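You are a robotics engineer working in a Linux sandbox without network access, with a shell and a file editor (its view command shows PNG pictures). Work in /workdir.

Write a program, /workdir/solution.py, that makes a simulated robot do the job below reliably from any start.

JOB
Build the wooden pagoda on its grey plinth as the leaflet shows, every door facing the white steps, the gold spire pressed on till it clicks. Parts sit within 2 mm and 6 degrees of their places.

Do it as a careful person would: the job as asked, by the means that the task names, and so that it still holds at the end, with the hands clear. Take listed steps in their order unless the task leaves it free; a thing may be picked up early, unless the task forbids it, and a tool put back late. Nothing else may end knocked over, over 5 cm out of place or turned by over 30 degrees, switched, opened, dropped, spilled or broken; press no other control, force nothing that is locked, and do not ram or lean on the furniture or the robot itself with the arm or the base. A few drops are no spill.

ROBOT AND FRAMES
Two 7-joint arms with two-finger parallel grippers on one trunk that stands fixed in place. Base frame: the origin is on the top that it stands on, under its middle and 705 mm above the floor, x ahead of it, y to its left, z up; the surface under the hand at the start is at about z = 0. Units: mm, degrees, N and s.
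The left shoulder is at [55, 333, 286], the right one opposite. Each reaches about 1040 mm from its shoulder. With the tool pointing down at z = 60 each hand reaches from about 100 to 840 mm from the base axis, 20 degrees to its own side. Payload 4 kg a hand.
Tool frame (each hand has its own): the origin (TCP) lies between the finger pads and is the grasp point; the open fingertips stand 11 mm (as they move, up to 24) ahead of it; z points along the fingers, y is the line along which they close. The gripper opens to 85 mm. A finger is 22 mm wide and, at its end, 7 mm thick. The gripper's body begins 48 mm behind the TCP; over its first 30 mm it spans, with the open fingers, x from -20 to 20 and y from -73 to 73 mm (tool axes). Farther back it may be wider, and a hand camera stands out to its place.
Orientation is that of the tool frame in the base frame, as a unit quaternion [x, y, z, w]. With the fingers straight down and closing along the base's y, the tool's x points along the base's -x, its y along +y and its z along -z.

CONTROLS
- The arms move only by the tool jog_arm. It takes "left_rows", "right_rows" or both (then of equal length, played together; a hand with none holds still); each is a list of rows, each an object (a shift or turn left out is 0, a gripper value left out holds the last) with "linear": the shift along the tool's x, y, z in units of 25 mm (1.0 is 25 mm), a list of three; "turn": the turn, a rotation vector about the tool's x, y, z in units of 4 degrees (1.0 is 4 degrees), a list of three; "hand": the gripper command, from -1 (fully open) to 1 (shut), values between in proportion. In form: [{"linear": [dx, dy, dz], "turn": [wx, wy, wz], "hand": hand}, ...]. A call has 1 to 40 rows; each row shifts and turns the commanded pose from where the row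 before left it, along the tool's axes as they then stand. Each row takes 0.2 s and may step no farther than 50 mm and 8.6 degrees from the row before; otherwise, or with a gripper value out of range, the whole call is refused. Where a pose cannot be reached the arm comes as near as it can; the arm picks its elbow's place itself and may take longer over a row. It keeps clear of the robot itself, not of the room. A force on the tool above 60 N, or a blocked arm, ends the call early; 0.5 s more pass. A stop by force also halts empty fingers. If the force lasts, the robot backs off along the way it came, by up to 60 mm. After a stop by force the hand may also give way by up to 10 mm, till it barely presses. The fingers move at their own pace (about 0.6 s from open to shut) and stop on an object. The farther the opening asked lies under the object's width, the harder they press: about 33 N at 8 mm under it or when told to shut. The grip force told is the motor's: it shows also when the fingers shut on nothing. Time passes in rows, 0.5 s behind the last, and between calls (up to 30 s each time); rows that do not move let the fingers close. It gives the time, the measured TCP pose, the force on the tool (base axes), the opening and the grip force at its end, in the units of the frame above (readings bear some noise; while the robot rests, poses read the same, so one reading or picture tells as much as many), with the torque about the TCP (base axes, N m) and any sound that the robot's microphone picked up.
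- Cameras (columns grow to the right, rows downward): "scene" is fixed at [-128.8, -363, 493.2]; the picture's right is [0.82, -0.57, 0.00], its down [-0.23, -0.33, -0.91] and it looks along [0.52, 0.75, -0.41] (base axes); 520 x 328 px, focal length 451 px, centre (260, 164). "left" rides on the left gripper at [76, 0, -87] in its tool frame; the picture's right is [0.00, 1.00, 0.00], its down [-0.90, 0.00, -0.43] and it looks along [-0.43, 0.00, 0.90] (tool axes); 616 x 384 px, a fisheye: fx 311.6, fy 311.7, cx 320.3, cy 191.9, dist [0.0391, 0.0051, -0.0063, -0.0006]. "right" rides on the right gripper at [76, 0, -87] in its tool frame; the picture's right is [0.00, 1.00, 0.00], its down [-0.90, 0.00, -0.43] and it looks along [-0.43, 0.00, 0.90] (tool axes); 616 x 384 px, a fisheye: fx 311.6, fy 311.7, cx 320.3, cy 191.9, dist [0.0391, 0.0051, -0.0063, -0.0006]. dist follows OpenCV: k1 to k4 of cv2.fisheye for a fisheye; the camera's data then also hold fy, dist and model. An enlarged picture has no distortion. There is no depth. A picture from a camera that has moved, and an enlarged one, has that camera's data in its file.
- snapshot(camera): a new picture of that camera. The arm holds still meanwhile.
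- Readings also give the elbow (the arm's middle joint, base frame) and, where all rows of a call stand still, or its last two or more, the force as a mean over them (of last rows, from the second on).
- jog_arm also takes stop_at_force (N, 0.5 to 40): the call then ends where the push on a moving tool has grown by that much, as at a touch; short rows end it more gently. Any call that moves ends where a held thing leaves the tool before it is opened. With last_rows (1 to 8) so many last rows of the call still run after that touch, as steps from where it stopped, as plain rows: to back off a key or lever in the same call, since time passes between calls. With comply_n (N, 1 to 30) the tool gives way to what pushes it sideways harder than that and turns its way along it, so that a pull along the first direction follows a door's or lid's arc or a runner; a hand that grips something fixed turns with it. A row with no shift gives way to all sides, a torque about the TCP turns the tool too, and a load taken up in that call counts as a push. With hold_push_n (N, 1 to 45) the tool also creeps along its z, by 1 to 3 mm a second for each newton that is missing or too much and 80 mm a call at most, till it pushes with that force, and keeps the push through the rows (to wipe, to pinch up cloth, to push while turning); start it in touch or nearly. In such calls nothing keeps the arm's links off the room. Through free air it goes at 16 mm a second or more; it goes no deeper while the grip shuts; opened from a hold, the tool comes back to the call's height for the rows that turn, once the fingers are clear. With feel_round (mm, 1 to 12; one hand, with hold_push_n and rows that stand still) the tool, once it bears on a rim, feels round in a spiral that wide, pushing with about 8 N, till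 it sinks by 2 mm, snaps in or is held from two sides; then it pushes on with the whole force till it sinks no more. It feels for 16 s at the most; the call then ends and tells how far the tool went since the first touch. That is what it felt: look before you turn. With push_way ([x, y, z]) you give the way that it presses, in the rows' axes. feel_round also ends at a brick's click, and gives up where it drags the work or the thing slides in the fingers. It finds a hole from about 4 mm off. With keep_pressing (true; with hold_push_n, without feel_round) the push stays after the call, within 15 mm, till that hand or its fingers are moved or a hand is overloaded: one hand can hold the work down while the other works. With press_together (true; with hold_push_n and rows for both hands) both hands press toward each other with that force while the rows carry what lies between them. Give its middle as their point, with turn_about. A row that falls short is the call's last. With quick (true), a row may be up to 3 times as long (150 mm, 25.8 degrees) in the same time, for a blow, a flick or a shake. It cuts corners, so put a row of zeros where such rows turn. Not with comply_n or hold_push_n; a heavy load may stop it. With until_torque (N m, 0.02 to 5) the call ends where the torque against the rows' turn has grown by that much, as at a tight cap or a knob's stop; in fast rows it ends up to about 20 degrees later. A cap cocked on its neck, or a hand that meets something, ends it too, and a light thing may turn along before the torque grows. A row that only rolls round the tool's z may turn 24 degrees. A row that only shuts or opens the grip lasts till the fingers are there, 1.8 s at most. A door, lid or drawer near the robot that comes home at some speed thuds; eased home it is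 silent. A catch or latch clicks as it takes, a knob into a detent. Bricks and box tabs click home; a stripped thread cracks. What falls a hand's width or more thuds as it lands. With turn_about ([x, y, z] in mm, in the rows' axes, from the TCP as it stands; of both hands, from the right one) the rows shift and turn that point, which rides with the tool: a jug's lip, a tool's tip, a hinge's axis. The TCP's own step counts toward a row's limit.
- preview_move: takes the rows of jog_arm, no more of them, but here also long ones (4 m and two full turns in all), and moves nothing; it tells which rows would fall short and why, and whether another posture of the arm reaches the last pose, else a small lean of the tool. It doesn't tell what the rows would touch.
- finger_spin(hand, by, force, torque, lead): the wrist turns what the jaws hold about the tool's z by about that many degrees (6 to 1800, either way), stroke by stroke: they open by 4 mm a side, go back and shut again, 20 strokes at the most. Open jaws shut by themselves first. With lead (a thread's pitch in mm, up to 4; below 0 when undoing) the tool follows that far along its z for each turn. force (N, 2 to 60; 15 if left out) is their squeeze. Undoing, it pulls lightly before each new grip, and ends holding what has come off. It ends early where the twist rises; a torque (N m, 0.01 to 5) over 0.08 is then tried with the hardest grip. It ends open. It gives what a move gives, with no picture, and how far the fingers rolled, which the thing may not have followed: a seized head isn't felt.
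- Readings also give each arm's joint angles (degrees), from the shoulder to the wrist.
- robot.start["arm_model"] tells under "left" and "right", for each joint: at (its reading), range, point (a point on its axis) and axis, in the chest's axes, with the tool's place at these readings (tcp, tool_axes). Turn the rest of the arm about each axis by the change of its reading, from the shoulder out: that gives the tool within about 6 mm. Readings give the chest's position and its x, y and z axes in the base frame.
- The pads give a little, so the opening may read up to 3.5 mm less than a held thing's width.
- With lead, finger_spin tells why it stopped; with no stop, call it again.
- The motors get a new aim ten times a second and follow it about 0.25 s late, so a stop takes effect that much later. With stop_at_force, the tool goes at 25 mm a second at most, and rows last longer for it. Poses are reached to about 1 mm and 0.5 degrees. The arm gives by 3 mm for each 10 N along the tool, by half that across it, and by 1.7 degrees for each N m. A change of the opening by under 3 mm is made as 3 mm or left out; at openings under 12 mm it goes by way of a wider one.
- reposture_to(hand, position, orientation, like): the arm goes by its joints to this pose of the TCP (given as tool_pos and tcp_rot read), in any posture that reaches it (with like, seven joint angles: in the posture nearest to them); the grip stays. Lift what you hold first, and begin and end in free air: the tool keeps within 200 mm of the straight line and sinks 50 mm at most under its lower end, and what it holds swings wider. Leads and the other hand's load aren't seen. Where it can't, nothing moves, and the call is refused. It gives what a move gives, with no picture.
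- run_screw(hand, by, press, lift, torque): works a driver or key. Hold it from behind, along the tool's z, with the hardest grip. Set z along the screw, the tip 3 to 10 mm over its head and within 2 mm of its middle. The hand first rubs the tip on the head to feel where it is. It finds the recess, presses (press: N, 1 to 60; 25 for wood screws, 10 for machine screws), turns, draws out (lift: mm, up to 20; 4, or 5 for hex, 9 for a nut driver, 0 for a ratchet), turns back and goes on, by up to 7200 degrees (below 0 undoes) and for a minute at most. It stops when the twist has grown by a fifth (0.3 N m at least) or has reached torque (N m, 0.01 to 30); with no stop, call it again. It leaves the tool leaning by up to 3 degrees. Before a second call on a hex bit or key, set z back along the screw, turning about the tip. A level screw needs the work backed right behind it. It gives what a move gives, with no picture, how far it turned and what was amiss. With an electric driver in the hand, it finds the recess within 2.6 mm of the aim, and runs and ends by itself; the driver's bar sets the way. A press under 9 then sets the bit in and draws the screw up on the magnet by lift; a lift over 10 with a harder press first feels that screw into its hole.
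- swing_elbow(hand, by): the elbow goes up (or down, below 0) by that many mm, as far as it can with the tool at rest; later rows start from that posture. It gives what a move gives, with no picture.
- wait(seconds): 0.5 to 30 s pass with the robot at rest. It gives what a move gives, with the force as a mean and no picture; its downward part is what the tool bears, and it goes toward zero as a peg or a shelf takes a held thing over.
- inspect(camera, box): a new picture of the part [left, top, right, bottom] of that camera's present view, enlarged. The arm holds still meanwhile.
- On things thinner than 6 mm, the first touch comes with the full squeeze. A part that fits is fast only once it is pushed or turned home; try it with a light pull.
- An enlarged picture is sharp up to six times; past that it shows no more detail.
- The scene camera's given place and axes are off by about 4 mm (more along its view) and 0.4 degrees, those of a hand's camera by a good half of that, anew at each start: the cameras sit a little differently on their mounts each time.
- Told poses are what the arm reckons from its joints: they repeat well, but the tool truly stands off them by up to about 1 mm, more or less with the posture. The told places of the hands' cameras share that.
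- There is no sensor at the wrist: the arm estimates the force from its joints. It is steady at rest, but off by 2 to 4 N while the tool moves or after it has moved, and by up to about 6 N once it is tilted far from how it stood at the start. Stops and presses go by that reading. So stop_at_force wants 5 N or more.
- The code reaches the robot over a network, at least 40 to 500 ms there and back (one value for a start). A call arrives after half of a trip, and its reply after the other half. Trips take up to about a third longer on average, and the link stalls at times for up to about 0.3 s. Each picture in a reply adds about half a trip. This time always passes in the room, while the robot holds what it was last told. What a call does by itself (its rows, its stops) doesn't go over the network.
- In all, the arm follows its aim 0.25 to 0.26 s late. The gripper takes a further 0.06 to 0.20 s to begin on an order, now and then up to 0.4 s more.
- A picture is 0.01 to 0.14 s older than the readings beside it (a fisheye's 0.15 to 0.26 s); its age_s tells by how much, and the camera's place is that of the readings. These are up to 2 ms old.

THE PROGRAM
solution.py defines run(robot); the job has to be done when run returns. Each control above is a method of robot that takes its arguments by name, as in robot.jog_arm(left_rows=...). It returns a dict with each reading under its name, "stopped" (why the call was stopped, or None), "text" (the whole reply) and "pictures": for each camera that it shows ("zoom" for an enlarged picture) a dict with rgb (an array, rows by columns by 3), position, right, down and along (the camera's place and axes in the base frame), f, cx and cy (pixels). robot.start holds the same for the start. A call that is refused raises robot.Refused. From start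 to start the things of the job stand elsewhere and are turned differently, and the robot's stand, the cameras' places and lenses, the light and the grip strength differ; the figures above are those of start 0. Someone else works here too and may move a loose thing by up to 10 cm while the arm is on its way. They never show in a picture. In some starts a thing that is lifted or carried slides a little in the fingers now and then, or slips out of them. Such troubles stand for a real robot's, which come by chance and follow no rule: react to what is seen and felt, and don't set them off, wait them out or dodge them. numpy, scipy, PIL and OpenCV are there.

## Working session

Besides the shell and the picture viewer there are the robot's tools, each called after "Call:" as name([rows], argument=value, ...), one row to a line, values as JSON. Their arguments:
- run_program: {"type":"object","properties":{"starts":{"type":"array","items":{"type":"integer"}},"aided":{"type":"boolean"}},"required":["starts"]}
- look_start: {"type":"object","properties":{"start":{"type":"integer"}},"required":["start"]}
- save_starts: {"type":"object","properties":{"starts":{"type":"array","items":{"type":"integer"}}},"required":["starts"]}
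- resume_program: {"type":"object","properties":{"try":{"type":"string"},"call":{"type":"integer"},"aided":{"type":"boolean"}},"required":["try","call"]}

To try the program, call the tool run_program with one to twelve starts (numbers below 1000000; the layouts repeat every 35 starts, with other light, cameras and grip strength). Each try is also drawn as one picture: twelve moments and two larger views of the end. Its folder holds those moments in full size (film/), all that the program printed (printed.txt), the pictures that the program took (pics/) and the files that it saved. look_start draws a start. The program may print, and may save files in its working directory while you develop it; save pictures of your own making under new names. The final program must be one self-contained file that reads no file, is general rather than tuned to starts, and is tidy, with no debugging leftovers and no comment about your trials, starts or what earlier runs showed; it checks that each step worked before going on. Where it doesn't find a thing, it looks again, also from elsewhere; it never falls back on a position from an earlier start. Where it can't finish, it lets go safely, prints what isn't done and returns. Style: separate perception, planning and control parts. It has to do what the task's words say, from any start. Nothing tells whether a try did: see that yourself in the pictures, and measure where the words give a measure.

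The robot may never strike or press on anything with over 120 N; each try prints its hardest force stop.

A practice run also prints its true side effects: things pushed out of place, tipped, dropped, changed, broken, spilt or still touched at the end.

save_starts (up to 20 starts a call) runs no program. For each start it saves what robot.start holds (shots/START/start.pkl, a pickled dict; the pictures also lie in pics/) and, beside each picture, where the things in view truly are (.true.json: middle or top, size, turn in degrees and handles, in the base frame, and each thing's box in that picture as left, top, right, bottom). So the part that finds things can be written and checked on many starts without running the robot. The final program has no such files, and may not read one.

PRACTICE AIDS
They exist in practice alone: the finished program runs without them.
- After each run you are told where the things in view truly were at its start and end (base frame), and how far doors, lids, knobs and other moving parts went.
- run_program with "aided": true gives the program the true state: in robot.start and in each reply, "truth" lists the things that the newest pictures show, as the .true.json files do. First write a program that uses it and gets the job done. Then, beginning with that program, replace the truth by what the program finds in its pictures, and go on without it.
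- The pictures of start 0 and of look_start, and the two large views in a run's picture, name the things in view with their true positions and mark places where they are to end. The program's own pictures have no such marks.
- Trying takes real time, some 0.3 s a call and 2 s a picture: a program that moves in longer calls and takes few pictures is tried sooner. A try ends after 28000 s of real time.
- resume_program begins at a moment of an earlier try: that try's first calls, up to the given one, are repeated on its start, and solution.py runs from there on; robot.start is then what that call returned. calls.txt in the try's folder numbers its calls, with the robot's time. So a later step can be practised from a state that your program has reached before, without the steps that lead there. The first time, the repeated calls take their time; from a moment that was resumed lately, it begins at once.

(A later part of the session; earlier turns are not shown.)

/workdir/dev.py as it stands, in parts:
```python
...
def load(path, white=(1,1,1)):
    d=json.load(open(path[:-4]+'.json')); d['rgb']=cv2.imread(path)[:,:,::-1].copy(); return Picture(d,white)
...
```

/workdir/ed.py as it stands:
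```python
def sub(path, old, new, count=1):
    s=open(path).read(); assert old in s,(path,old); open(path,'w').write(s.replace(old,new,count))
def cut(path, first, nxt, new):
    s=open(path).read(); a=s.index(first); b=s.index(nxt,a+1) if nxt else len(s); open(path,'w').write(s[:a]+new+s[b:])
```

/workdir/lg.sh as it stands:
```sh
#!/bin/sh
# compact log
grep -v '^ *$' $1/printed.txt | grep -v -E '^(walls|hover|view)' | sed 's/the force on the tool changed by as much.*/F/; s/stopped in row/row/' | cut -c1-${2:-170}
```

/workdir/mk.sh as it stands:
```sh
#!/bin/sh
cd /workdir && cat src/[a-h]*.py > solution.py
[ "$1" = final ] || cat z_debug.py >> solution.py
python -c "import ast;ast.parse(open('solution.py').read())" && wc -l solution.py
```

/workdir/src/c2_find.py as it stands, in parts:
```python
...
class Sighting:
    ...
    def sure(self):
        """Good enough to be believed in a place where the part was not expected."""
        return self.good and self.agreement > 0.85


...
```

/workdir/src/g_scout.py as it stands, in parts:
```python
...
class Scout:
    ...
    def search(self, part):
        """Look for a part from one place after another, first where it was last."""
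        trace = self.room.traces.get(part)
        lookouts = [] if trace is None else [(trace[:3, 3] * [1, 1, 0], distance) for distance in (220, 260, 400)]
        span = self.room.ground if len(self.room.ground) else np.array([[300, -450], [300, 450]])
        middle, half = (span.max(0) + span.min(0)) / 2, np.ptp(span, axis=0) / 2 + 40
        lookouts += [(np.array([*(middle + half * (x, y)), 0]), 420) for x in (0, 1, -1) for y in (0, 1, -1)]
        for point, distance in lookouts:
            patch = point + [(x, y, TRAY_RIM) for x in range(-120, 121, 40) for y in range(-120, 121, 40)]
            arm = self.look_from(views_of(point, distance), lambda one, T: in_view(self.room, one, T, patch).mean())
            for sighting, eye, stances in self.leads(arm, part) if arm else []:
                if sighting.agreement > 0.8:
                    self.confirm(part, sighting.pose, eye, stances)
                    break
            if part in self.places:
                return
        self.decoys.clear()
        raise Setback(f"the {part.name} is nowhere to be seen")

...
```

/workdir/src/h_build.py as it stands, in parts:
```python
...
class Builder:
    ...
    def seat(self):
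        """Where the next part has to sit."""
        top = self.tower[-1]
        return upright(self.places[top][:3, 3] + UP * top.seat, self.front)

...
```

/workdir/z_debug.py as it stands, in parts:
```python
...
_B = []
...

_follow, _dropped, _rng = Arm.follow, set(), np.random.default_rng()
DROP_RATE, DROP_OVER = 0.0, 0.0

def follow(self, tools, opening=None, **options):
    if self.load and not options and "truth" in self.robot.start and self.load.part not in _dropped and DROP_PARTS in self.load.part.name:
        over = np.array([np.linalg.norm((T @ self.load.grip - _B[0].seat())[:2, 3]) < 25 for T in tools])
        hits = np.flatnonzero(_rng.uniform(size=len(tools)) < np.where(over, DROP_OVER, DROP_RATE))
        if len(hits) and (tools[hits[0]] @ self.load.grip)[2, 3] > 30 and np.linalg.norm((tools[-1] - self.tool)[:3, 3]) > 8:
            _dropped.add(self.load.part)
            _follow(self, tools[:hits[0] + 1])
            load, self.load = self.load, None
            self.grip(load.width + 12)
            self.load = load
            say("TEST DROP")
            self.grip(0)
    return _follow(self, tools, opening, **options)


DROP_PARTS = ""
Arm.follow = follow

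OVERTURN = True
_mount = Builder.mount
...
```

Call:
run_program(starts=[74,75], aided=true)

```text
start 74: the program crashed; ended at 58 s after 31 calls; force stops 0; side effects: pagoda large storey is still touched; picture: runs/026_start74/film.png
truly, at the start (base frame, mm): pagoda plinth middle [376.0, 478.0, 17.0], turned 0.0 degrees; large pagoda storey middle [243.0, 655.0, 28.0], turned -10.0 degrees; large pagoda roof middle [325.0, 775.0, 24.0], turned -84.0 degrees; medium pagoda storey middle [240.0, 271.0, 28.0], turned -156.0 degrees; medium pagoda roof middle [347.0, 261.0, 24.0], turned -77.0 degrees; small pagoda storey middle [264.0, 190.0, 28.0], turned -88.0 degrees; small pagoda roof middle [343.0, 645.0, 24.0], turned -82.0 degrees; pagoda spire middle [229.0, 750.0, 26.0], turned -90.0 degrees; shape sorter lid middle [463.0, -115.0, 89.0], turned to -0.0 degrees (shut 0.0, open 115.0); yellow stacking ring middle [500.0, 75.0, 61.0], turned -90.0 degrees; orange stacking ring middle [500.0, 75.0, 43.0], turned -90.0 degrees; green stacking ring middle [365.0, 85.0, 9.0], turned -90.0 degrees; red cube block middle [330.0, -40.0, 16.0], turned -90.0 degrees; blue stacking ring middle [285.0, 30.0, 9.0], turned -90.0 degrees; red stacking ring middle [500.0, 75.0, 25.0], turned -90.0 degrees; wooden play tray middle [293.0, 710.0, 7.0], turned -90.0 degrees
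truly, at the end (base frame, mm): pagoda plinth middle [376.0, 478.0, 17.0], turned 0.0 degrees; large pagoda storey middle [243.0, 654.0, 58.0], turned -10.0 degrees; large pagoda roof middle [325.0, 775.0, 24.0], turned -84.0 degrees; medium pagoda storey middle [240.0, 271.0, 28.0], turned -156.0 degrees; medium pagoda roof middle [347.0, 261.0, 24.0], turned -77.0 degrees; small pagoda storey middle [264.0, 190.0, 28.0], turned -88.0 degrees; small pagoda roof middle [343.0, 645.0, 24.0], turned -82.0 degrees; pagoda spire middle [229.0, 750.0, 26.0], turned -90.0 degrees; wooden play tray middle [293.0, 710.0, 7.0], turned -90.0 degrees; top grey drawer middle [74.0, 686.0, -138.0], slid to 0.0 (shut 0.0, open 296.0); teal fish ball middle [478.0, 784.0, 52.0], turned -90.0 degrees; clear scalloped dish middle [531.0, 808.0, 15.0], turned -90.0 degrees; green and orange spiky ball middle [579.0, 769.0, 59.0], turned 11.0 degrees; pink and blue spiky ball middle [536.0, 869.0, 59.0], turned 13.0 degrees; wooden play tray middle [305.0, 249.0, 7.0], turned -74.0 degrees; middle grey drawer middle [72.0, 686.0, -325.0], slid to 0.0 (shut 0.0, open 296.0)
truly, parts that move: shape sorter lid turns from 0 (shut) to 115 (open) degrees: -0 at the start, -0 to -0 on the way, -0 at the end; top grey drawer slides from 0 (shut) to 296 (open) mm: 0 at the start, 0 to 0 on the way, 0 at the end; music box crank turns from 0 (shut) to 360 (open) degrees: -0 at the start, -0 to -0 on the way, -0 at the end; music box drum turns from 0 (shut) to 360 (open) degrees: -0 at the start, -0 to -0 on the way, -0 at the end; small spray bottle trigger turns from 0 (shut) to 20 (open) degrees: -0 at the start, -0 to -0 on the way, -0 at the end; middle grey drawer slides from 0 (shut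) to 296 (open) mm: 0 at the start, 0 to 0 on the way, 0 at the end
right fingers 0.94 [ 1.1 -1.2 -1.7]
left fingers 0.97 [ 1.7 -0.8 -1.9]
lead plinth [[372.3 481.   -3.9] y-0.4 t0.0 c0.98 a0.96 v1.00]
lead small storey [[259.1 187.5   2.1] y2.5 t0.0 c0.98 a0.87 v1.00]
walls small storey [None, 'window', None, None]
lead medium storey [[235.7 268.3   3.9] y24.5 t0.0 c0.93 a0.94 v1.00]
walls medium storey [None, 'window', None, None]
lead medium roof [[343.2 258.1   4.6] y13.5 t0.0 c0.99 a0.95 v1.00]
lead large storey [[238.  655.    0.4] y79.9 t0.0 c0.83 a1.00 v1.00]
walls large storey ['window', None, None, 'door']
lead large roof [[320.7 773.4   2.8] y6.1 t0.0 c0.94 a0.91 v1.00]
lead spire [[224.2 749.8   1.6] y-12.1 t0.0 c0.98 a0.91 v1.00]
lead small roof [[338.5 645.2  -0.3] y8.0 t0.0 c0.95 a0.91 v1.00]
plan large storey left lean 0
located large storey [[243.3 653.7   4.7] y-9.9 t0.1 c0.98 a1.00 v1.00] change [ 5.3 -1.4  4.3]
walls large storey ['door', 'window', 'window', 'window']
before closing [[243.2 653.9   5.4] y-9.9 t0.2 c0.67 a1.00 v1.00] change [-0.1  0.3  0.7]
closed 55.9 56
held large storey [[243.1 653.   35. ] y-10.0 t0.2 c0.70 a1.00 v0.88] change [-0.   0.4  0.4] [-0.2  0.2  0.2]
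Traceback (most recent call last):
  File "solution.py", line 1932, in run
    _run(robot)
    ~~~~^^^^^^^
  File "solution.py", line 1902, in run
    Builder(robot).build()
    ~~~~~~~~~~~~~~~~~~~~^^
  File "solution.py", line 1964, in build
    _rest_all(self)
    ~~~~~~~~~^^^^^^
  File "solution.py", line 1882, in build
    self.step()
    ~~~~~~~~~^^
  File "solution.py", line 1824, in step
    if holder.load.part is not part or top not in self.places or not self.mount(holder):
                                                                     ~~~~~~~~~~^^^^^^^^
  File "solution.py", line 2000, in mount
    if OVERTURN and "truth" in self.robot.start and part.kind == "roof" and part not in _dropped and arm.load.lean < 40:
                               ^^^^^^^^^^
AttributeError: 'Builder' object has no attribute 'robot'. Did you mean: 'room'?

start 75: the program crashed; ended at 69 s after 31 calls; force stops 0; side effects: pagoda large storey is still touched; picture: runs/026_start75/film.png
truly, at the start (base frame, mm): pagoda plinth middle [236.0, 397.0, 17.0], turned 123.0 degrees; large pagoda storey middle [246.0, 588.0, 28.0], turned -8.0 degrees; large pagoda roof middle [325.0, 710.0, 24.0], turned -82.0 degrees; medium pagoda storey middle [235.0, 221.0, 28.0], turned -168.0 degrees; medium pagoda roof middle [338.0, 189.0, 24.0], turned -89.0 degrees; small pagoda storey middle [242.0, 137.0, 28.0], turned -100.0 degrees; small pagoda roof middle [346.0, 581.0, 24.0], turned -80.0 degrees; pagoda spire middle [230.0, 683.0, 26.0], turned -88.0 degrees; yellow stacking ring middle [500.0, 25.0, 61.0], turned -90.0 degrees; green stacking ring middle [365.0, 35.0, 9.0], turned -90.0 degrees; orange stacking ring middle [500.0, 25.0, 43.0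], turned -90.0 degrees; red stacking ring middle [500.0, 25.0, 25.0], turned -90.0 degrees; blue stacking ring middle [285.0, -20.0, 9.0], turned -90.0 degrees; ring stacker middle [500.0, 25.0, 72.0], turned -90.0 degrees; red cube block middle [330.0, -90.0, 16.0], turned -90.0 degrees; shape sorter lid middle [463.0, -165.0, 89.0], turned to -0.0 degrees (shut 0.0, open 115.0)
truly, at the end (base frame, mm): pagoda plinth middle [236.0, 397.0, 17.0], turned 123.0 degrees; large pagoda storey middle [247.0, 588.0, 58.0], turned -8.0 degrees; large pagoda roof middle [325.0, 710.0, 24.0], turned -82.0 degrees; medium pagoda storey middle [235.0, 221.0, 28.0], turned -168.0 degrees; medium pagoda roof middle [338.0, 189.0, 24.0], turned -89.0 degrees; small pagoda storey middle [242.0, 137.0, 28.0], turned -100.0 degrees; small pagoda roof middle [346.0, 581.0, 24.0], turned -80.0 degrees; pagoda spire middle [230.0, 683.0, 26.0], turned -88.0 degrees; wooden play tray middle [295.0, 645.0, 7.0], turned -88.0 degrees; teal fish ball middle [478.0, 734.0, 52.0], turned -90.0 degrees; clear scalloped dish middle [531.0, 758.0, 15.0], turned -90.0 degrees; green and orange spiky ball middle [579.0, 719.0, 59.0], turned 11.0 degrees; pink and blue spiky ball middle [536.0, 819.0, 59.0], turned 13.0 degrees; wooden play tray middle [294.0, 185.0, 7.0], turned -86.0 degrees; leaflet middle [569.0, 310.0, 133.0], turned -92.0 degrees
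truly, parts that move: shape sorter lid turns from 0 (shut) to 115 (open) degrees: -0 at the start, -0 to -0 on the way, -0 at the end; music box drum turns from 0 (shut) to 360 (open) degrees: -0 at the start, -0 to -0 on the way, -0 at the end; music box crank turns from 0 (shut) to 360 (open) degrees: -0 at the start, -0 to -0 on the way, -0 at the end
right fingers 0.94 [-1.1  1.3 -1.6]
left fingers 0.95 [-5.6  2.4  1.7]
lead plinth [[230.6 395.6  -1.7] y122.9 t0.0 c0.99 a0.90 v1.00]
lead small storey [[241.1 137.    1.2] y80.5 t0.0 c0.93 a0.97 v1.00]
walls small storey [None, 'window', None, None]
lead medium storey [[235.1 221.2   4.1] y13.0 t0.0 c0.90 a0.94 v1.00]
walls medium storey [None, 'window', None, None]
lead large storey [[243.8 590.9   2.6] y81.9 t0.0 c0.78 a1.00 v1.00]
walls large storey ['window', None, None, 'door']
lead large roof [[322.8 712.7   5.1] y7.8 t0.0 c0.95 a1.00 v1.00]
lead spire [[226.9 685.7   3.8] y-1.2 t0.0 c0.95 a0.92 v1.00]
lead small roof [[344.8 583.6   3.7] y9.9 t0.0 c0.97 a0.98 v1.00]
lead medium roof [[338.4 189.3   4.5] y1.6 t0.0 c0.88 a1.00 v1.00]
plan large storey left lean -14
located large storey [[246.9 589.3   5.1] y-8.1 t0.1 c0.81 a1.00 v1.00] change [ 3.  -1.6  2.5]
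walls large storey ['door', 'window', 'window', 'window']
before closing [[246.2 589.5   5.6] y-8.3 t0.2 c0.67 a0.98 v1.00] change [-0.7  0.1  0.5]
closed 56.1 56
held large storey [[246.9 589.2  35.6] y-8.2 t0.4 c0.83 a0.97 v0.86] change [ 0.2 -0.7  0.1] [ 0.2  0.2 -0.1]
Traceback (most recent call last):
  File "solution.py", line 1932, in run
    _run(robot)
    ~~~~^^^^^^^
  File "solution.py", line 1902, in run
    Builder(robot).build()
    ~~~~~~~~~~~~~~~~~~~~^^
  File "solution.py", line 1964, in build
    _rest_all(self)
    ~~~~~~~~~^^^^^^
  File "solution.py", line 1882, in build
    self.step()
    ~~~~~~~~~^^
  File "solution.py", line 1824, in step
    if holder.load.part is not part or top not in self.places or not self.mount(holder):
                                                                     ~~~~~~~~~~^^^^^^^^
  File "solution.py", line 2000, in mount
    if OVERTURN and "truth" in self.robot.start and part.kind == "roof" and part not in _dropped and arm.load.lean < 40:
                               ^^^^^^^^^^
AttributeError: 'Builder' object has no attribute 'robot'. Did you mean: 'room'?
```

```bash
cd /workdir && sed -i 's/if OVERTURN and "truth" in self.robot.start/if OVERTURN and "truth" in arm.robot.start/' z_debug.py && ./mk.sh
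```

```text
2017 solution.py
```

Call:
run_program(starts=[74,75], aided=true)

```text
start 74: the program ran to its end; ended at 623 s after 354 calls; force stops 0; side effects: none; picture: runs/027_start74/film.png
truly, at the start (base frame, mm): pagoda plinth middle [376.0, 478.0, 17.0], turned 0.0 degrees; large pagoda storey middle [243.0, 655.0, 28.0], turned -10.0 degrees; large pagoda roof middle [325.0, 775.0, 24.0], turned -84.0 degrees; medium pagoda storey middle [240.0, 271.0, 28.0], turned -156.0 degrees; medium pagoda roof middle [347.0, 261.0, 24.0], turned -77.0 degrees; small pagoda storey middle [264.0, 190.0, 28.0], turned -88.0 degrees; small pagoda roof middle [343.0, 645.0, 24.0], turned -82.0 degrees; pagoda spire middle [229.0, 750.0, 26.0], turned -90.0 degrees; shape sorter lid middle [463.0, -115.0, 89.0], turned to -0.0 degrees (shut 0.0, open 115.0); yellow stacking ring middle [500.0, 75.0, 61.0], turned -90.0 degrees; orange stacking ring middle [500.0, 75.0, 43.0], turned -90.0 degrees; green stacking ring middle [365.0, 85.0, 9.0], turned -90.0 degrees; red cube block middle [330.0, -40.0, 16.0], turned -90.0 degrees; blue stacking ring middle [285.0, 30.0, 9.0], turned -90.0 degrees; red stacking ring middle [500.0, 75.0, 25.0], turned -90.0 degrees; wooden play tray middle [293.0, 710.0, 7.0], turned -90.0 degrees
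truly, at the end (base frame, mm): pagoda plinth middle [375.0, 477.0, 17.0], turned -1.0 degrees; large pagoda storey middle [376.0, 481.0, 46.0], turned -1.0 degrees; large pagoda roof middle [375.0, 481.0, 76.0], turned -1.0 degrees; medium pagoda storey middle [376.0, 481.0, 106.0], turned 0.0 degrees; medium pagoda roof middle [375.0, 481.0, 136.0], turned -91.0 degrees; small pagoda storey middle [376.0, 481.0, 166.0], turned 0.0 degrees; small pagoda roof middle [376.0, 481.0, 196.0], turned -90.0 degrees; pagoda spire middle [376.0, 481.0, 226.0], turned -117.0 degrees; leaflet middle [584.0, 382.0, 133.0], turned -95.0 degrees; wooden play tray middle [305.0, 248.0, 7.0], turned -73.0 degrees; yellow stacking ring middle [500.0, 75.0, 61.0], turned -90.0 degrees; orange stacking ring middle [500.0, 75.0, 43.0], turned -90.0 degrees; green stacking ring middle [365.0, 85.0, 9.0], turned -90.0 degrees; red stacking ring middle [500.0, 75.0, 25.0], turned -90.0 degrees; ring stacker middle [500.0, 75.0, 72.0], turned -90.0 degrees; wooden play tray middle [293.0, 710.0, 7.0], turned -90.0 degrees
truly, parts that move: shape sorter lid turns from 0 (shut) to 115 (open) degrees: -0 at the start, -0 to -0 on the way, -0 at the end; top grey drawer slides from 0 (shut) to 296 (open) mm: 0 at the start, 0 to 0 on the way, 0 at the end; music box crank turns from 0 (shut) to 360 (open) degrees: -0 at the start, -0 to -0 on the way, -0 at the end; music box drum turns from 0 (shut) to 360 (open) degrees: -0 at the start, -0 to -0 on the way, -0 at the end; small spray bottle trigger turns from 0 (shut) to 20 (open) degrees: -0 at the start, -0 to -0 on the way, -0 at the end; middle grey drawer slides from 0 (shut) to 296 (open) mm: 0 at the start, 0 to 0 on the way, 0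 at the end
5  0.1] -0.2
located small roof [[378.  479.5 177.1] y-0.4 t0.2 c0.88 a0.97 v0.71] change [ 3.2 -0.8  0. ]
offset [[378.1 479.3  -1.3] y-1.1 t0.0 c1.00 a0.96 v0.36] [[378.  479.5 177.1] y-0.4 t0.0 c0.88 a0.95 v0.72]
located small roof [[373.8 482.4 177. ] y-0.4 t0.3 c0.95 a0.99 v0.70] change [-4.2  2.9 -0. ]
offset [[373.  482.1  -0.5] y-1.3 t0.0 c0.99 a0.97 v0.41] [[373.8 482.5 176.9] y-0.2 t0.0 c0.97 a0.99 v0.71]
PLUMB [0.3 0.3 0. ]
SEATED spire [0. 0. 0.] 0.0
The pagoda is built.
cpu 137

start 75: the program ran to its end; ended at 920 s after 451 calls; force stops 0; side effects: none; picture: runs/027_start75/film.png
truly, at the start (base frame, mm): pagoda plinth middle [236.0, 397.0, 17.0], turned 123.0 degrees; large pagoda storey middle [246.0, 588.0, 28.0], turned -8.0 degrees; large pagoda roof middle [325.0, 710.0, 24.0], turned -82.0 degrees; medium pagoda storey middle [235.0, 221.0, 28.0], turned -168.0 degrees; medium pagoda roof middle [338.0, 189.0, 24.0], turned -89.0 degrees; small pagoda storey middle [242.0, 137.0, 28.0], turned -100.0 degrees; small pagoda roof middle [346.0, 581.0, 24.0], turned -80.0 degrees; pagoda spire middle [230.0, 683.0, 26.0], turned -88.0 degrees; yellow stacking ring middle [500.0, 25.0, 61.0], turned -90.0 degrees; green stacking ring middle [365.0, 35.0, 9.0], turned -90.0 degrees; orange stacking ring middle [500.0, 25.0, 43.0], turned -90.0 degrees; red stacking ring middle [500.0, 25.0, 25.0], turned -90.0 degrees; blue stacking ring middle [285.0, -20.0, 9.0], turned -90.0 degrees; ring stacker middle [500.0, 25.0, 72.0], turned -90.0 degrees; red cube block middle [330.0, -90.0, 16.0], turned -90.0 degrees; shape sorter lid middle [463.0, -165.0, 89.0], turned to -0.0 degrees (shut 0.0, open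 115.0)
truly, at the end (base frame, mm): pagoda plinth middle [238.0, 398.0, 17.0], turned 123.0 degrees; large pagoda storey middle [234.0, 396.0, 46.0], turned 123.0 degrees; large pagoda roof middle [234.0, 395.0, 76.0], turned 123.0 degrees; medium pagoda storey middle [234.0, 395.0, 106.0], turned 123.0 degrees; medium pagoda roof middle [234.0, 396.0, 136.0], turned 123.0 degrees; small pagoda storey middle [234.0, 396.0, 166.0], turned 123.0 degrees; small pagoda roof middle [235.0, 395.0, 196.0], turned 123.0 degrees; pagoda spire middle [235.0, 395.0, 226.0], turned -135.0 degrees; wooden play tray middle [294.0, 185.0, 7.0], turned -86.0 degrees; leaflet middle [569.0, 310.0, 133.0], turned -92.0 degrees; green stacking ring middle [365.0, 35.0, 9.0], turned -90.0 degrees; yellow stacking ring middle [500.0, 25.0, 61.0], turned -90.0 degrees; blue stacking ring middle [285.0, -20.0, 9.0], turned -90.0 degrees; orange stacking ring middle [500.0, 25.0, 43.0], turned -90.0 degrees; wooden play tray middle [295.0, 645.0, 7.0], turned -88.0 degrees; red stacking ring middle [500.0, 25.0, 25.0], turned -90.0 degrees
truly, parts that move: shape sorter lid turns from 0 (shut) to 115 (open) degrees: -0 at the start, -0 to -0 on the way, -0 at the end; music box drum turns from 0 (shut) to 360 (open) degrees: -0 at the start, -0 to -0 on the way, -0 at the end; music box crank turns from 0 (shut) to 360 (open) degrees: -0 at the start, -0 to -0 on the way, -0 at the end; left birch drawer slides from 0 (shut) to 304 (open) mm: 0 at the start, 0 to 0 on the way, 0 at the end
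0.0
located small roof [[234.9 393.6 176.5] y123.2 t0.2 c0.88 a0.97 v0.74] change [ 1.  -1.4 -0.8]
offset [[233.9 394.9  -0.3] y122.9 t0.0 c1.00 a0.96 v0.41] [[234.9 393.5 176.7] y123.3 t0.0 c0.87 a0.93 v0.75]
located small roof [[234.1 396.7 176.5] y123.2 t0.1 c0.99 a1.00 v0.75] change [-0.8  3.1 -0. ]
offset [[233.8 396.3  -1.1] y122.9 t0.0 c1.00 a1.00 v0.33] [[234.1 396.8 176.4] y123.3 t0.0 c0.98 a0.99 v0.76]
PLUMB [ 0.7 -0.4  0. ]
SEATED spire [0. 0. 0.] 0.0
The pagoda is built.
cpu 288
```

```bash
cd /workdir && for s in 74 75; do echo == $s; ./lg.sh runs/027_start$s 140 | awk '/^OVERTURN/{p=1} p{print} /^SEATED|^view/{p=0}' | grep -v -E '^(lead|on top)' | awk '/^OVERTURN/{n=0} n++<22' ; done
```

```text
== 74
OVERTURN 37
Setback: the large roof slipped out of the fingers.
confirm large roof [[405.4 604.6  11.6] y-113.1 t10.1 c1.00 a0.99 v1.00]
plan large roof left lean 0
located large roof [[404.9 605.6  11.9] y-113.0 t10.5 c0.98 a1.00 v1.00] change [-0.5  1.   0.3]
before closing [[405.1 605.8  12.2] y-113.0 t10.6 c0.91 a0.96 v0.84] change [0.2 0.2 0.4]
closed 34.0 34
held large roof [[405.1 605.4  42.1] y-112.9 t10.5 c0.97 a1.00 v0.76] change [1.  0.1 0.8] [-0.1  0.2 -0. ]
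located large storey [[374.4 480.9  22.5] y-0.7 t0.0 c0.99 a1.00 v0.86] change [-1.4  0.7 -0.6]
held large roof [[298.8 440.7 122.3] y-90.9 t0.7 c0.94 a1.00 v0.76] change [-0.7 -0.   0.5] [ 0. -0.  0.]
held large roof [[372.8 480.6  74. ] y-90.8 t0.2 c0.97 a1.00 v0.75] change [-0.2 -0.   2.6] [-0.1 -0.4 -0.1]
  reply 174.0 None row 11 (left hand): F
lowered large roof [ 0.28 -0.44  0.4 ]
located large roof [[373.8 480.3  56.7] y-90.2 t0.2 c0.98 a0.96 v1.00] change [-0.8 -0.3 -1.4]
SEATED large roof [-0.6 -0.6  0.2] 0.6
OVERTURN 11
  reply 236.3 None row 5 (left hand): the held thing left the tool; the commanded pose is now the measured one
SLIP medium roof [347. 260. 150.]
Setback: the medium roof slipped out of the fingers.
confirm medium roof [[342.  258.5   3.9] y-75.3 t0.3 c1.00 a0.89 v1.00]
plan medium roof left lean 0
located medium roof [[343.8 257.5   5.5] y-75.3 t0.1 c0.81 a0.95 v1.00] change [ 1.8 -1.1  1.6]
before closing [[343.  258.    4.3] y-75.3 t0.3 c0.77 a0.89 v0.84] change [-0.7  0.5 -1.2]
closed 30.0 30
held medium roof [[344.1 258.1  35.2] y-75.2 t0.2 c0.76 a0.96 v0.75] change [ 2.2  0.3 -1. ] [-0.6  0.1 -0.1]
  reply 282.9 thud row 3 (left hand): the held thing left the tool; the commanded pose is now the measured one
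SLIP medium roof [345. 258. 109.]
Setback: the medium roof slipped out of the fingers.
  reply 283.6 None row 1 (left hand): the held thing left the tool; the commanded pose is now the measured one
confirm medium roof [[345.5 252.7   5.1] y-164.1 t0.2 c1.00 a1.00 v1.00]
plan medium roof left lean 0
located medium roof [[345.4 250.1   5.3] y-164.3 t0.3 c0.80 a1.00 v1.00] change [-0.2 -2.6  0.2]
before closing [[344.8 250.4   4.9] y-164.3 t0.1 c0.78 a0.92 v0.83] change [-0.6  0.3 -0.4]
closed 30.0 30
held medium roof [[345.5 250.5  35.7] y-164.2 t0.3 c0.81 a0.99 v0.75] change [ 1.9 -0.4 -0.3] [-0.4 -0.1 -0.1]
located medium storey [[374.1 480.3  83.4] y-0.4 t0.2 c0.97 a1.00 v0.93] change [-1.9  1.4  0.3]
held medium roof [[314.7 419.4 153. ] y179.6 t0.9 c0.92 a0.95 v0.76] change [-0.2 -0.1  3.8] [ 0.1 -0.5  0.1]
OVERTURN 17
Setback: the small roof slipped out of the fingers.
confirm small roof [[364.6 580.   13.7] y63.4 t2.4 c0.98 a0.97 v0.98]
plan small roof left lean 0
located small roof [[365.3 578.4  12.6] y63.2 t1.9 c0.95 a0.76 v1.00] change [ 0.8 -1.6 -1.1]
before closing [[364.5 578.6   9.7] y63.0 t0.4 c0.98 a0.75 v0.83] change [-0.8  0.2 -3. ]
closed 25.9 26
held small roof [[365.5 579.9  41.1] y63.2 t2.1 c1.00 a0.98 v0.71] change [ 3.8  1.2 -4.6] [-1.1 -1.4 -0.3]
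located small storey [[373.7 480.7 143.4] y-0.6 t0.0 c0.95 a0.99 v1.00] change [-1.2  1.3  0.4]
held small roof [[298.7 479.5 214.2] y-0.6 t1.0 c0.89 a0.99 v0.71] change [-0.4 -0.   3.1] [ 0.3 -0.9 -0.1]
held small roof [[372.2 480.5 197.8] y-0.5 t0.2 c0.88 a0.98 v0.70] change [ 0.1 -0.1 -0.2] [ 0.  -0.   0.1]
  reply 488.2 None row 7 (left hand): F
lowered small roof [1.49 0.47 7.24]
  reply 491.3 None row 10 (left hand): it sank and bears again, or is held from two sides; the commanded pose is now the measured one
felt [ 2.44 -0.48 -0.08]
located small roof [[373.7 479.9 177.6] y-0.5 t0.3 c0.86 a0.96 v1.00] change [-0.1 -0.8 -0.4]
SEATED small roof [-0.1 -0.8  0.2] 0.1
== 75
OVERTURN 20
Setback: the large roof slipped out of the fingers.
confirm large roof [[280.7 597.1  19.2] y22.1 t14.0 c0.98 a1.00 v0.99]
plan large roof left lean -14
located large roof [[280.8 597.1  19.8] y22.3 t14.0 c0.96 a1.00 v1.00] change [0.1 0.  0.5]
before closing [[281.1 597.   19.4] y22.3 t13.9 c0.90 a1.00 v0.85] change [ 0.3 -0.1 -0.4]
closed 33.9 34
held large roof [[280.8 596.3  49.5] y22.2 t13.9 c0.94 a0.98 v0.76] change [ 0.8  0.1 -0. ] [-0.1  0.   0. ]
located large storey [[233.3 395.6  23.3] y122.9 t0.2 c0.97 a1.00 v0.69] change [0.8 0.3 0.6]
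held large roof [[194.1 369.9 121.5] y33.1 t0.2 c0.87 a0.98 v0.77] change [-0.   0.  -0.1] [-0.1 -0.1 -0.1]
held large roof [[231.6 394.5  78.3] y32.6 t0.2 c0.87 a1.00 v0.76] change [ 0.  0. -0.] [ 0.  -0.1  0. ]
  reply 192.4 None row 11 (left hand): F
lowered large roof [1.33 0.52 0.16]
located large roof [[232.8 395.3  57.3] y32.8 t0.2 c0.94 a1.00 v1.00] change [-1.1  0.2 -0.8]
SEATED large roof [-0.5 -0.3 -0. ] -0.1
OVERTURN 3
Setback: the medium roof slipped out of the fingers.
confirm medium roof [[315.1 179.2   5.3] y-93.2 t0.4 c1.00 a0.97 v1.00]
plan medium roof left lean -7
located medium roof [[314.9 178.9   5.5] y-93.2 t0.2 c0.94 a0.90 v1.00] change [-0.2 -0.2  0.2]
before closing [[313.3 178.2   4. ] y-92.7 t1.1 c0.96 a0.86 v0.83] change [-1.7 -0.8 -1.5]
closed 30.0 30
held medium roof [[314.8 178.1  35.6] y-93.1 t0.7 c0.97 a0.96 v0.74] change [ 2.2 -0.9 -2.2] [0.6 0.3 0.4]
located medium storey [[233.5 395.7  84. ] y122.9 t0.1 c0.96 a1.00 v1.00] change [-1.   0.4  1.3]
held medium roof [[183.1 362.8 180.7] y-57.7 t0.1 c0.80 a0.99 v0.75] change [ 0.  -0.   0.1] [ 0.1  0.1 -0. ]
held medium roof [[232.5 394.8 138.7] y-57.3 t0.2 c0.80 a0.99 v0.74] change [ 0.1 -0.  -0.1] [ 0. -0.  0.]
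  reply 354.6 None row 11 (left hand): F
lowered medium roof [ 1.26  0.55 -0.43]
located medium roof [[232.7 395.3 117.3] y-57.1 t0.2 c0.82 a0.99 v1.00] change [-0.8  0.1 -0.6]
SEATED medium roof [-0.8 -0.4 -0.7] 0.1
OVERTURN 11
Setback: the small roof slipped out of the fingers.
confirm small roof [[325.8 558.8   8.7] y153.8 t5.1 c0.90 a0.85 v1.00]
Setback: the small roof is nowhere to be seen.
confirm small roof [[326.  560.5   9.3] y63.7 t4.7 c0.98 a1.00 v1.00]
plan small roof left lean 0
located small roof [[326.2 559.    9.4] y63.9 t5.1 c0.94 a0.99 v1.00] change [ 0.1 -1.5  0.1]
before closing [[325.9 558.1   8.8] y64.0 t5.2 c1.00 a0.91 v0.84] change [-0.2 -0.9 -0.6]
closed 26.1 26
held small roof [[326.4 559.6  40.1] y64.1 t4.9 c1.00 a1.00 v0.69] change [ 2.2 -0.5 -1. ] [ 0.4  0.2 -0.2]
located small storey [[232.6 395.5 143.8] y122.9 t0.1 c0.94 a1.00 v1.00] change [-0.2  1.2  1. ]
held small roof [[182.8 360.5 216.1] y33.2 t0.3 c0.90 a0.98 v0.70] change [ 0.   0.1 -0.1] [ 0.1  0.1 -0.1]
held small roof [[232.3 394.  198.9] y33.2 t0.1 c0.90 a0.97 v0.70] change [ 0.1  0.  -0.1] [ 0. -0.  0.]
  reply 785.9 None row 12 (left hand): F
lowered small roof [ 0.69  0.5  -0.24]
located small roof [[231.7 395.3 177.4] y33.1 t0.2 c0.88 a0.97 v1.00] change [-0.9 -0.2 -0.9]
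SEATED small roof [-1.  -0.2 -0.4] 0.2
```

```bash
cd /workdir && python - <<'E'
from ed import *
sub('src/c2_find.py',"return self.good and self.agreement > 0.85","return self.good and (self.agreement > 0.85 or self.quality > 1.65)")
sub('src/g_scout.py',"if sighting.agreement > 0.8:","if sighting.sure:")
cut('z_debug.py','OVERTURN = True',None,'')
sub('z_debug.py',"DROP_RATE, DROP_OVER = 0.0, 0.0","DROP_RATE, DROP_OVER, DROP_TIMES = 0.0, 0.6, 3")
sub('z_debug.py','DROP_PARTS = ""','DROP_PARTS = "roof"')
sub('z_debug.py',"Arm.follow, set(),","Arm.follow, collections.Counter(),")
sub('z_debug.py',"self.load.part not in _dropped and","_dropped[self.load.part] < DROP_TIMES and self.load.lean < 40 and")
sub('z_debug.py',"_dropped.add(self.load.part)","_dropped[self.load.part] += 1")
sub('z_debug.py',"over = np.array([np.linalg.norm((T @ self.load.grip - _B[0].seat())[:2, 3]) < 25 for T in tools])","over = np.array([15 < np.linalg.norm((T @ self.load.grip - _B[0].seat())[:2, 3]) < 50 for T in tools])")
E
./mk.sh
```

```text
1993 solution.py
```

Call:
run_program(starts=[76,77,78], aided=true)

```text
start 76: the program ran to its end; ended at 1236 s after 652 calls; force stops 0; side effects: pagoda small roof is still touched; picture: runs/028_start76/film.png
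truly, at the start (base frame, mm): pagoda plinth middle [323.0, -86.0, 17.0], turned 89.0 degrees; large pagoda storey middle [229.0, 195.0, 28.0], turned -15.0 degrees; large pagoda roof middle [321.0, 308.0, 24.0], turned -89.0 degrees; medium pagoda storey middle [253.0, -230.0, 28.0], turned -174.0 degrees; medium pagoda roof middle [351.0, -274.0, 24.0], turned -95.0 degrees; small pagoda storey middle [249.0, -314.0, 28.0], turned -106.0 degrees; small pagoda roof middle [328.0, 177.0, 24.0], turned -87.0 degrees; pagoda spire middle [224.0, 291.0, 26.0], turned -95.0 degrees; leaflet middle [603.0, -118.0, 133.0], turned -84.0 degrees; teal fish ball middle [478.0, 284.0, 52.0], turned -90.0 degrees; green and orange spiky ball middle [579.0, 269.0, 59.0], turned 11.0 degrees; yellow stacking ring middle [500.0, -425.0, 61.0], turned -90.0 degrees; orange stacking ring middle [500.0, -425.0, 43.0], turned -90.0 degrees; red stacking ring middle [500.0, -425.0, 25.0], turned -90.0 degrees; ring stacker middle [500.0, -425.0, 72.0], turned -90.0 degrees; pink and blue spiky ball middle [535.0, 369.0, 59.0], turned 13.0 degrees
truly, at the end (base frame, mm): pagoda plinth middle [323.0, -85.0, 17.0], turned 89.0 degrees; large pagoda storey middle [319.0, -85.0, 46.0], turned 89.0 degrees; large pagoda roof middle [319.0, -85.0, 76.0], turned 179.0 degrees; medium pagoda storey middle [319.0, -85.0, 106.0], turned 89.0 degrees; medium pagoda roof middle [319.0, -85.0, 136.0], turned 90.0 degrees; small pagoda storey middle [319.0, -85.0, 166.0], turned 90.0 degrees; small pagoda roof middle [104.0, -256.0, 40.0], turned -122.0 degrees; pagoda spire middle [224.0, 291.0, 26.0], turned -95.0 degrees; curtain middle [532.0, 544.0, 681.0], its own corners [[800.0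, 584.0, 9.0], [304.0, 438.0, 9.0], [340.0, 454.0, 1655.0], [793.0, 585.0, 1655.0]], 2% lying open
t hand): the force on the tool changed by as much as was asked; the commanded pose now lies on the row's line, as far along as the tool got
first fit small roof [[  92.5 -290.    -6.7] y158.7 t10.6 c0.54 a0.48 v1.00]
second fit small roof [[  96.1 -278.3   -0.6] y158.6 t5.8 c0.51 a0.35 v1.00]
second fit small roof [[  88.6 -272.6   -0.1] y-149.7 t2.9 c0.51 a0.13 v1.00]
second fit small roof [[ 312.6 -752.8    3.7] y-150.5 t11.4 c0.43 a0.49 v1.00]
Not done: the small roof, the spire.
cpu 385

start 77: the program ran to its end; ended at 1072 s after 611 calls; force stops 0; side effects: none; picture: runs/028_start77/film.png
truly, at the start (base frame, mm): pagoda plinth middle [354.0, -53.0, 17.0], turned -100.0 degrees; large pagoda storey middle [198.0, 206.0, 28.0], turned -29.0 degrees; large pagoda roof middle [315.0, 292.0, 24.0], turned -103.0 degrees; medium pagoda storey middle [270.0, -204.0, 28.0], turned -169.0 degrees; medium pagoda roof middle [372.0, -238.0, 24.0], turned -90.0 degrees; small pagoda storey middle [275.0, -288.0, 28.0], turned -101.0 degrees; small pagoda roof middle [289.0, 164.0, 24.0], turned -101.0 degrees; pagoda spire middle [216.0, 300.0, 26.0], turned -109.0 degrees; leaflet middle [554.0, -134.0, 133.0], turned -92.0 degrees; wooden play tray middle [328.0, -240.0, 7.0], turned -87.0 degrees; teal fish ball middle [478.0, 284.0, 52.0], turned -90.0 degrees; green and orange spiky ball middle [579.0, 269.0, 59.0], turned 11.0 degrees; pink and blue spiky ball middle [535.0, 369.0, 59.0], turned 13.0 degrees; yellow stacking ring middle [500.0, -425.0, 61.0], turned -90.0 degrees; orange stacking ring middle [500.0, -425.0, 43.0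], turned -90.0 degrees; clear scalloped dish middle [531.0, 308.0, 15.0], turned -90.0 degrees
truly, at the end (base frame, mm): pagoda plinth middle [352.0, -55.0, 17.0], turned -100.0 degrees; large pagoda storey middle [357.0, -56.0, 46.0], turned -100.0 degrees; large pagoda roof middle [357.0, -56.0, 76.0], turned 170.0 degrees; medium pagoda storey middle [357.0, -56.0, 106.0], turned -99.0 degrees; medium pagoda roof middle [357.0, -56.0, 136.0], turned -99.0 degrees; small pagoda storey middle [357.0, -55.0, 166.0], turned -99.0 degrees; small pagoda roof middle [174.0, -52.0, 18.0], turned -89.0 degrees; pagoda spire middle [216.0, 300.0, 26.0], turned -109.0 degrees; curtain middle [532.0, 544.0, 681.0], its own corners [[800.0, 584.0, 9.0], [304.0, 438.0, 9.0], [340.0, 454.0, 1655.0], [793.0, 585.0, 1655.0]], 2% lying open
2 t0.1 c1.00 a0.99 v0.85] change [ 0.3 -0.4  0.5]
closed 25.9 26
held small roof [[173.7 -52.4  30.3] y-89.1 t0.2 c1.00 a0.98 v0.70] change [-0.2 -0.4  0.2] [ 0.  -0.  -0.1]
  reply 1059.6 None stopped in row 15 (left hand): the force on the tool changed by as much as was asked; the commanded pose now lies on the row's line, as far along as the tool got
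located small roof [[173.5 -51.3  -1.2] y-89.0 t0.1 c0.98 a0.99 v1.00] change [-0.5  0.1  0.1]
Not done: the small roof, the spire.
cpu 365

start 78: the program crashed; ended at 548 s after 303 calls; force stops 0; side effects: pagoda medium roof is still touched; picture: runs/028_start78/film.png
truly, at the start (base frame, mm): pagoda plinth middle [328.0, -70.0, 17.0], turned 63.0 degrees; large pagoda storey middle [246.0, 188.0, 28.0], turned -12.0 degrees; large pagoda roof middle [332.0, 306.0, 24.0], turned -86.0 degrees; medium pagoda storey middle [267.0, -227.0, 28.0], turned -171.0 degrees; medium pagoda roof middle [367.0, -266.0, 24.0], turned -92.0 degrees; small pagoda storey middle [268.0, -311.0, 28.0], turned -103.0 degrees; small pagoda roof middle [346.0, 175.0, 24.0], turned -84.0 degrees; pagoda spire middle [235.0, 284.0, 26.0], turned -92.0 degrees; pink and blue spiky ball middle [535.0, 369.0, 59.0], turned 13.0 degrees; teal fish ball middle [478.0, 284.0, 52.0], turned -90.0 degrees; green and orange spiky ball middle [579.0, 269.0, 59.0], turned 11.0 degrees; clear scalloped dish middle [531.0, 308.0, 15.0], turned -90.0 degrees; red plush dog middle [717.0, 406.0, 103.0]; grey plush raccoon middle [719.0, 226.0, 90.0]; leaflet middle [596.0, -121.0, 133.0], turned -92.0 degrees; wooden play tray middle [298.0, 242.0, 7.0], turned -92.0 degrees
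truly, at the end (base frame, mm): pagoda plinth middle [328.0, -70.0, 17.0], turned 63.0 degrees; large pagoda storey middle [324.0, -68.0, 46.0], turned 63.0 degrees; large pagoda roof middle [330.0, -57.0, 81.0], turned -116.0 degrees; medium pagoda storey middle [334.0, -50.0, 110.0], turned 64.0 degrees; medium pagoda roof middle [335.0, -141.0, 169.0], turned 153.0 degrees; small pagoda storey middle [268.0, -314.0, 28.0], turned -103.0 degrees; small pagoda roof middle [346.0, 175.0, 24.0], turned -84.0 degrees; pagoda spire middle [235.0, 284.0, 26.0], turned -92.0 degrees; wooden play tray middle [323.0, -271.0, 7.0], turned -88.0 degrees; leaflet middle [596.0, -121.0, 133.0], turned -92.0 degrees; curtain middle [532.0, 544.0, 681.0], its own corners [[800.0, 584.0, 9.0], [311.0, 439.0, 9.0], [340.0, 454.0, 1655.0], [793.0, 585.0, 1655.0]], 2% lying open; green stacking ring middle [365.0, -415.0, 9.0], turned -90.0 degrees; yellow stacking ring middle [500.0, -425.0, 61.0], turned -90.0 degrees; orange stacking ring middle [500.0, -425.0, 43.0], turned -90.0 degrees; red stacking ring middle [500.0, -425.0, 25.0], turned -90.0 degrees; ring stacker middle [500.0, -425.0, 72.0], turned -90.0 degrees
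truly, parts that move: top grey drawer slides from 0 (shut) to 296 (open) mm: 0 at the start, 0 to 0 on the way, 0 at the end
0.64] change [ 4.  -1.9 -1. ] [  0.  -37.4  -2.2]
  reply 513.6 None stopped in row 4 (right hand): the force on the tool changed by as much as was asked; the commanded pose now lies on the row's line, as far along as the tool got
located medium roof [[ 366.9 -276.4    4.6] y-2.2 t0.8 c0.80 a1.00 v1.00] change [-0.4 -8.5 -5.9]
plan medium roof right lean 0
located medium roof [[ 366.9 -275.6    4.3] y-2.1 t1.0 c0.94 a0.99 v1.00] change [-0.   0.8 -0.3]
before closing [[ 366.1 -275.7    4.2] y-1.9 t1.2 c0.87 a0.84 v0.84] change [-0.8 -0.1 -0.1]
closed 30.0 30
held medium roof [[ 366.9 -274.6   34.5] y-2.2 t0.5 c0.90 a1.00 v0.76] change [-0.  -1.  -1.2] [ 0.6 -0.   0.2]
view [-60.  40. -39.]
first fit medium storey [[319.4 -82.4  82. ] y76.3 t0.8 c0.30 a0.24 v0.73]
second fit medium storey [[335.1 -49.1  84.5] y64.1 t0.1 c0.93 a0.51 v1.00]
Setback: the medium storey is not where it was.
held medium roof [[ 335.6 -142.   150.3] y63.2 t1.6 c0.96 a0.94 v0.75] change [-1.   0.4  6.9] [-0.8 -1.3 -0. ]
Traceback (most recent call last):
  File "solution.py", line 1932, in run
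    _run(robot)
    ~~~~^^^^^^^
  File "solution.py", line 1902, in run
    Builder(robot).build()
    ~~~~~~~~~~~~~~~~~~~~^^
  File "solution.py", line 1964, in build
    _rest_all(self)
    ~~~~~~~~~^^^^^^
  File "solution.py", line 1882, in build
    self.step()
    ~~~~~~~~~^^
  File "solution.py", line 1825, in step
    self.put_aside(holder)
    ~~~~~~~~~~~~~~^^^^^^^^
  File "solution.py", line 1689, in put_aside
    goal = plan_goal(self.room, arm, *self.stopovers(arm.load.part, arm.carried))
                                      ~~~~~~~~~~~~~~^^^^^^^^^^^^^^^^^^^^^^^^^^^^
  File "solution.py", line 1623, in stopovers
    return plan_stopovers(self.room, part, now, seats_like(part, self.seat()))
                                                                 ~~~~~~~~~^^
  File "solution.py", line 1596, in seat
    return upright(self.places[top][:3, 3] + UP * top.seat, self.front)
                   ~~~~~~~~~~~^^^^^
KeyError: Part(name='medium storey', kind='storey', colour='red', solids=[<<run_path>.Solid object at 0x7f9a151f6d50>, <<run_path>.Solid object at 0x7f9a151f6df0>], width=48, seat=34, grip_width=48, grip_span=(11, 34), period=90, rests=(0, 90, 180), extras=[])
```

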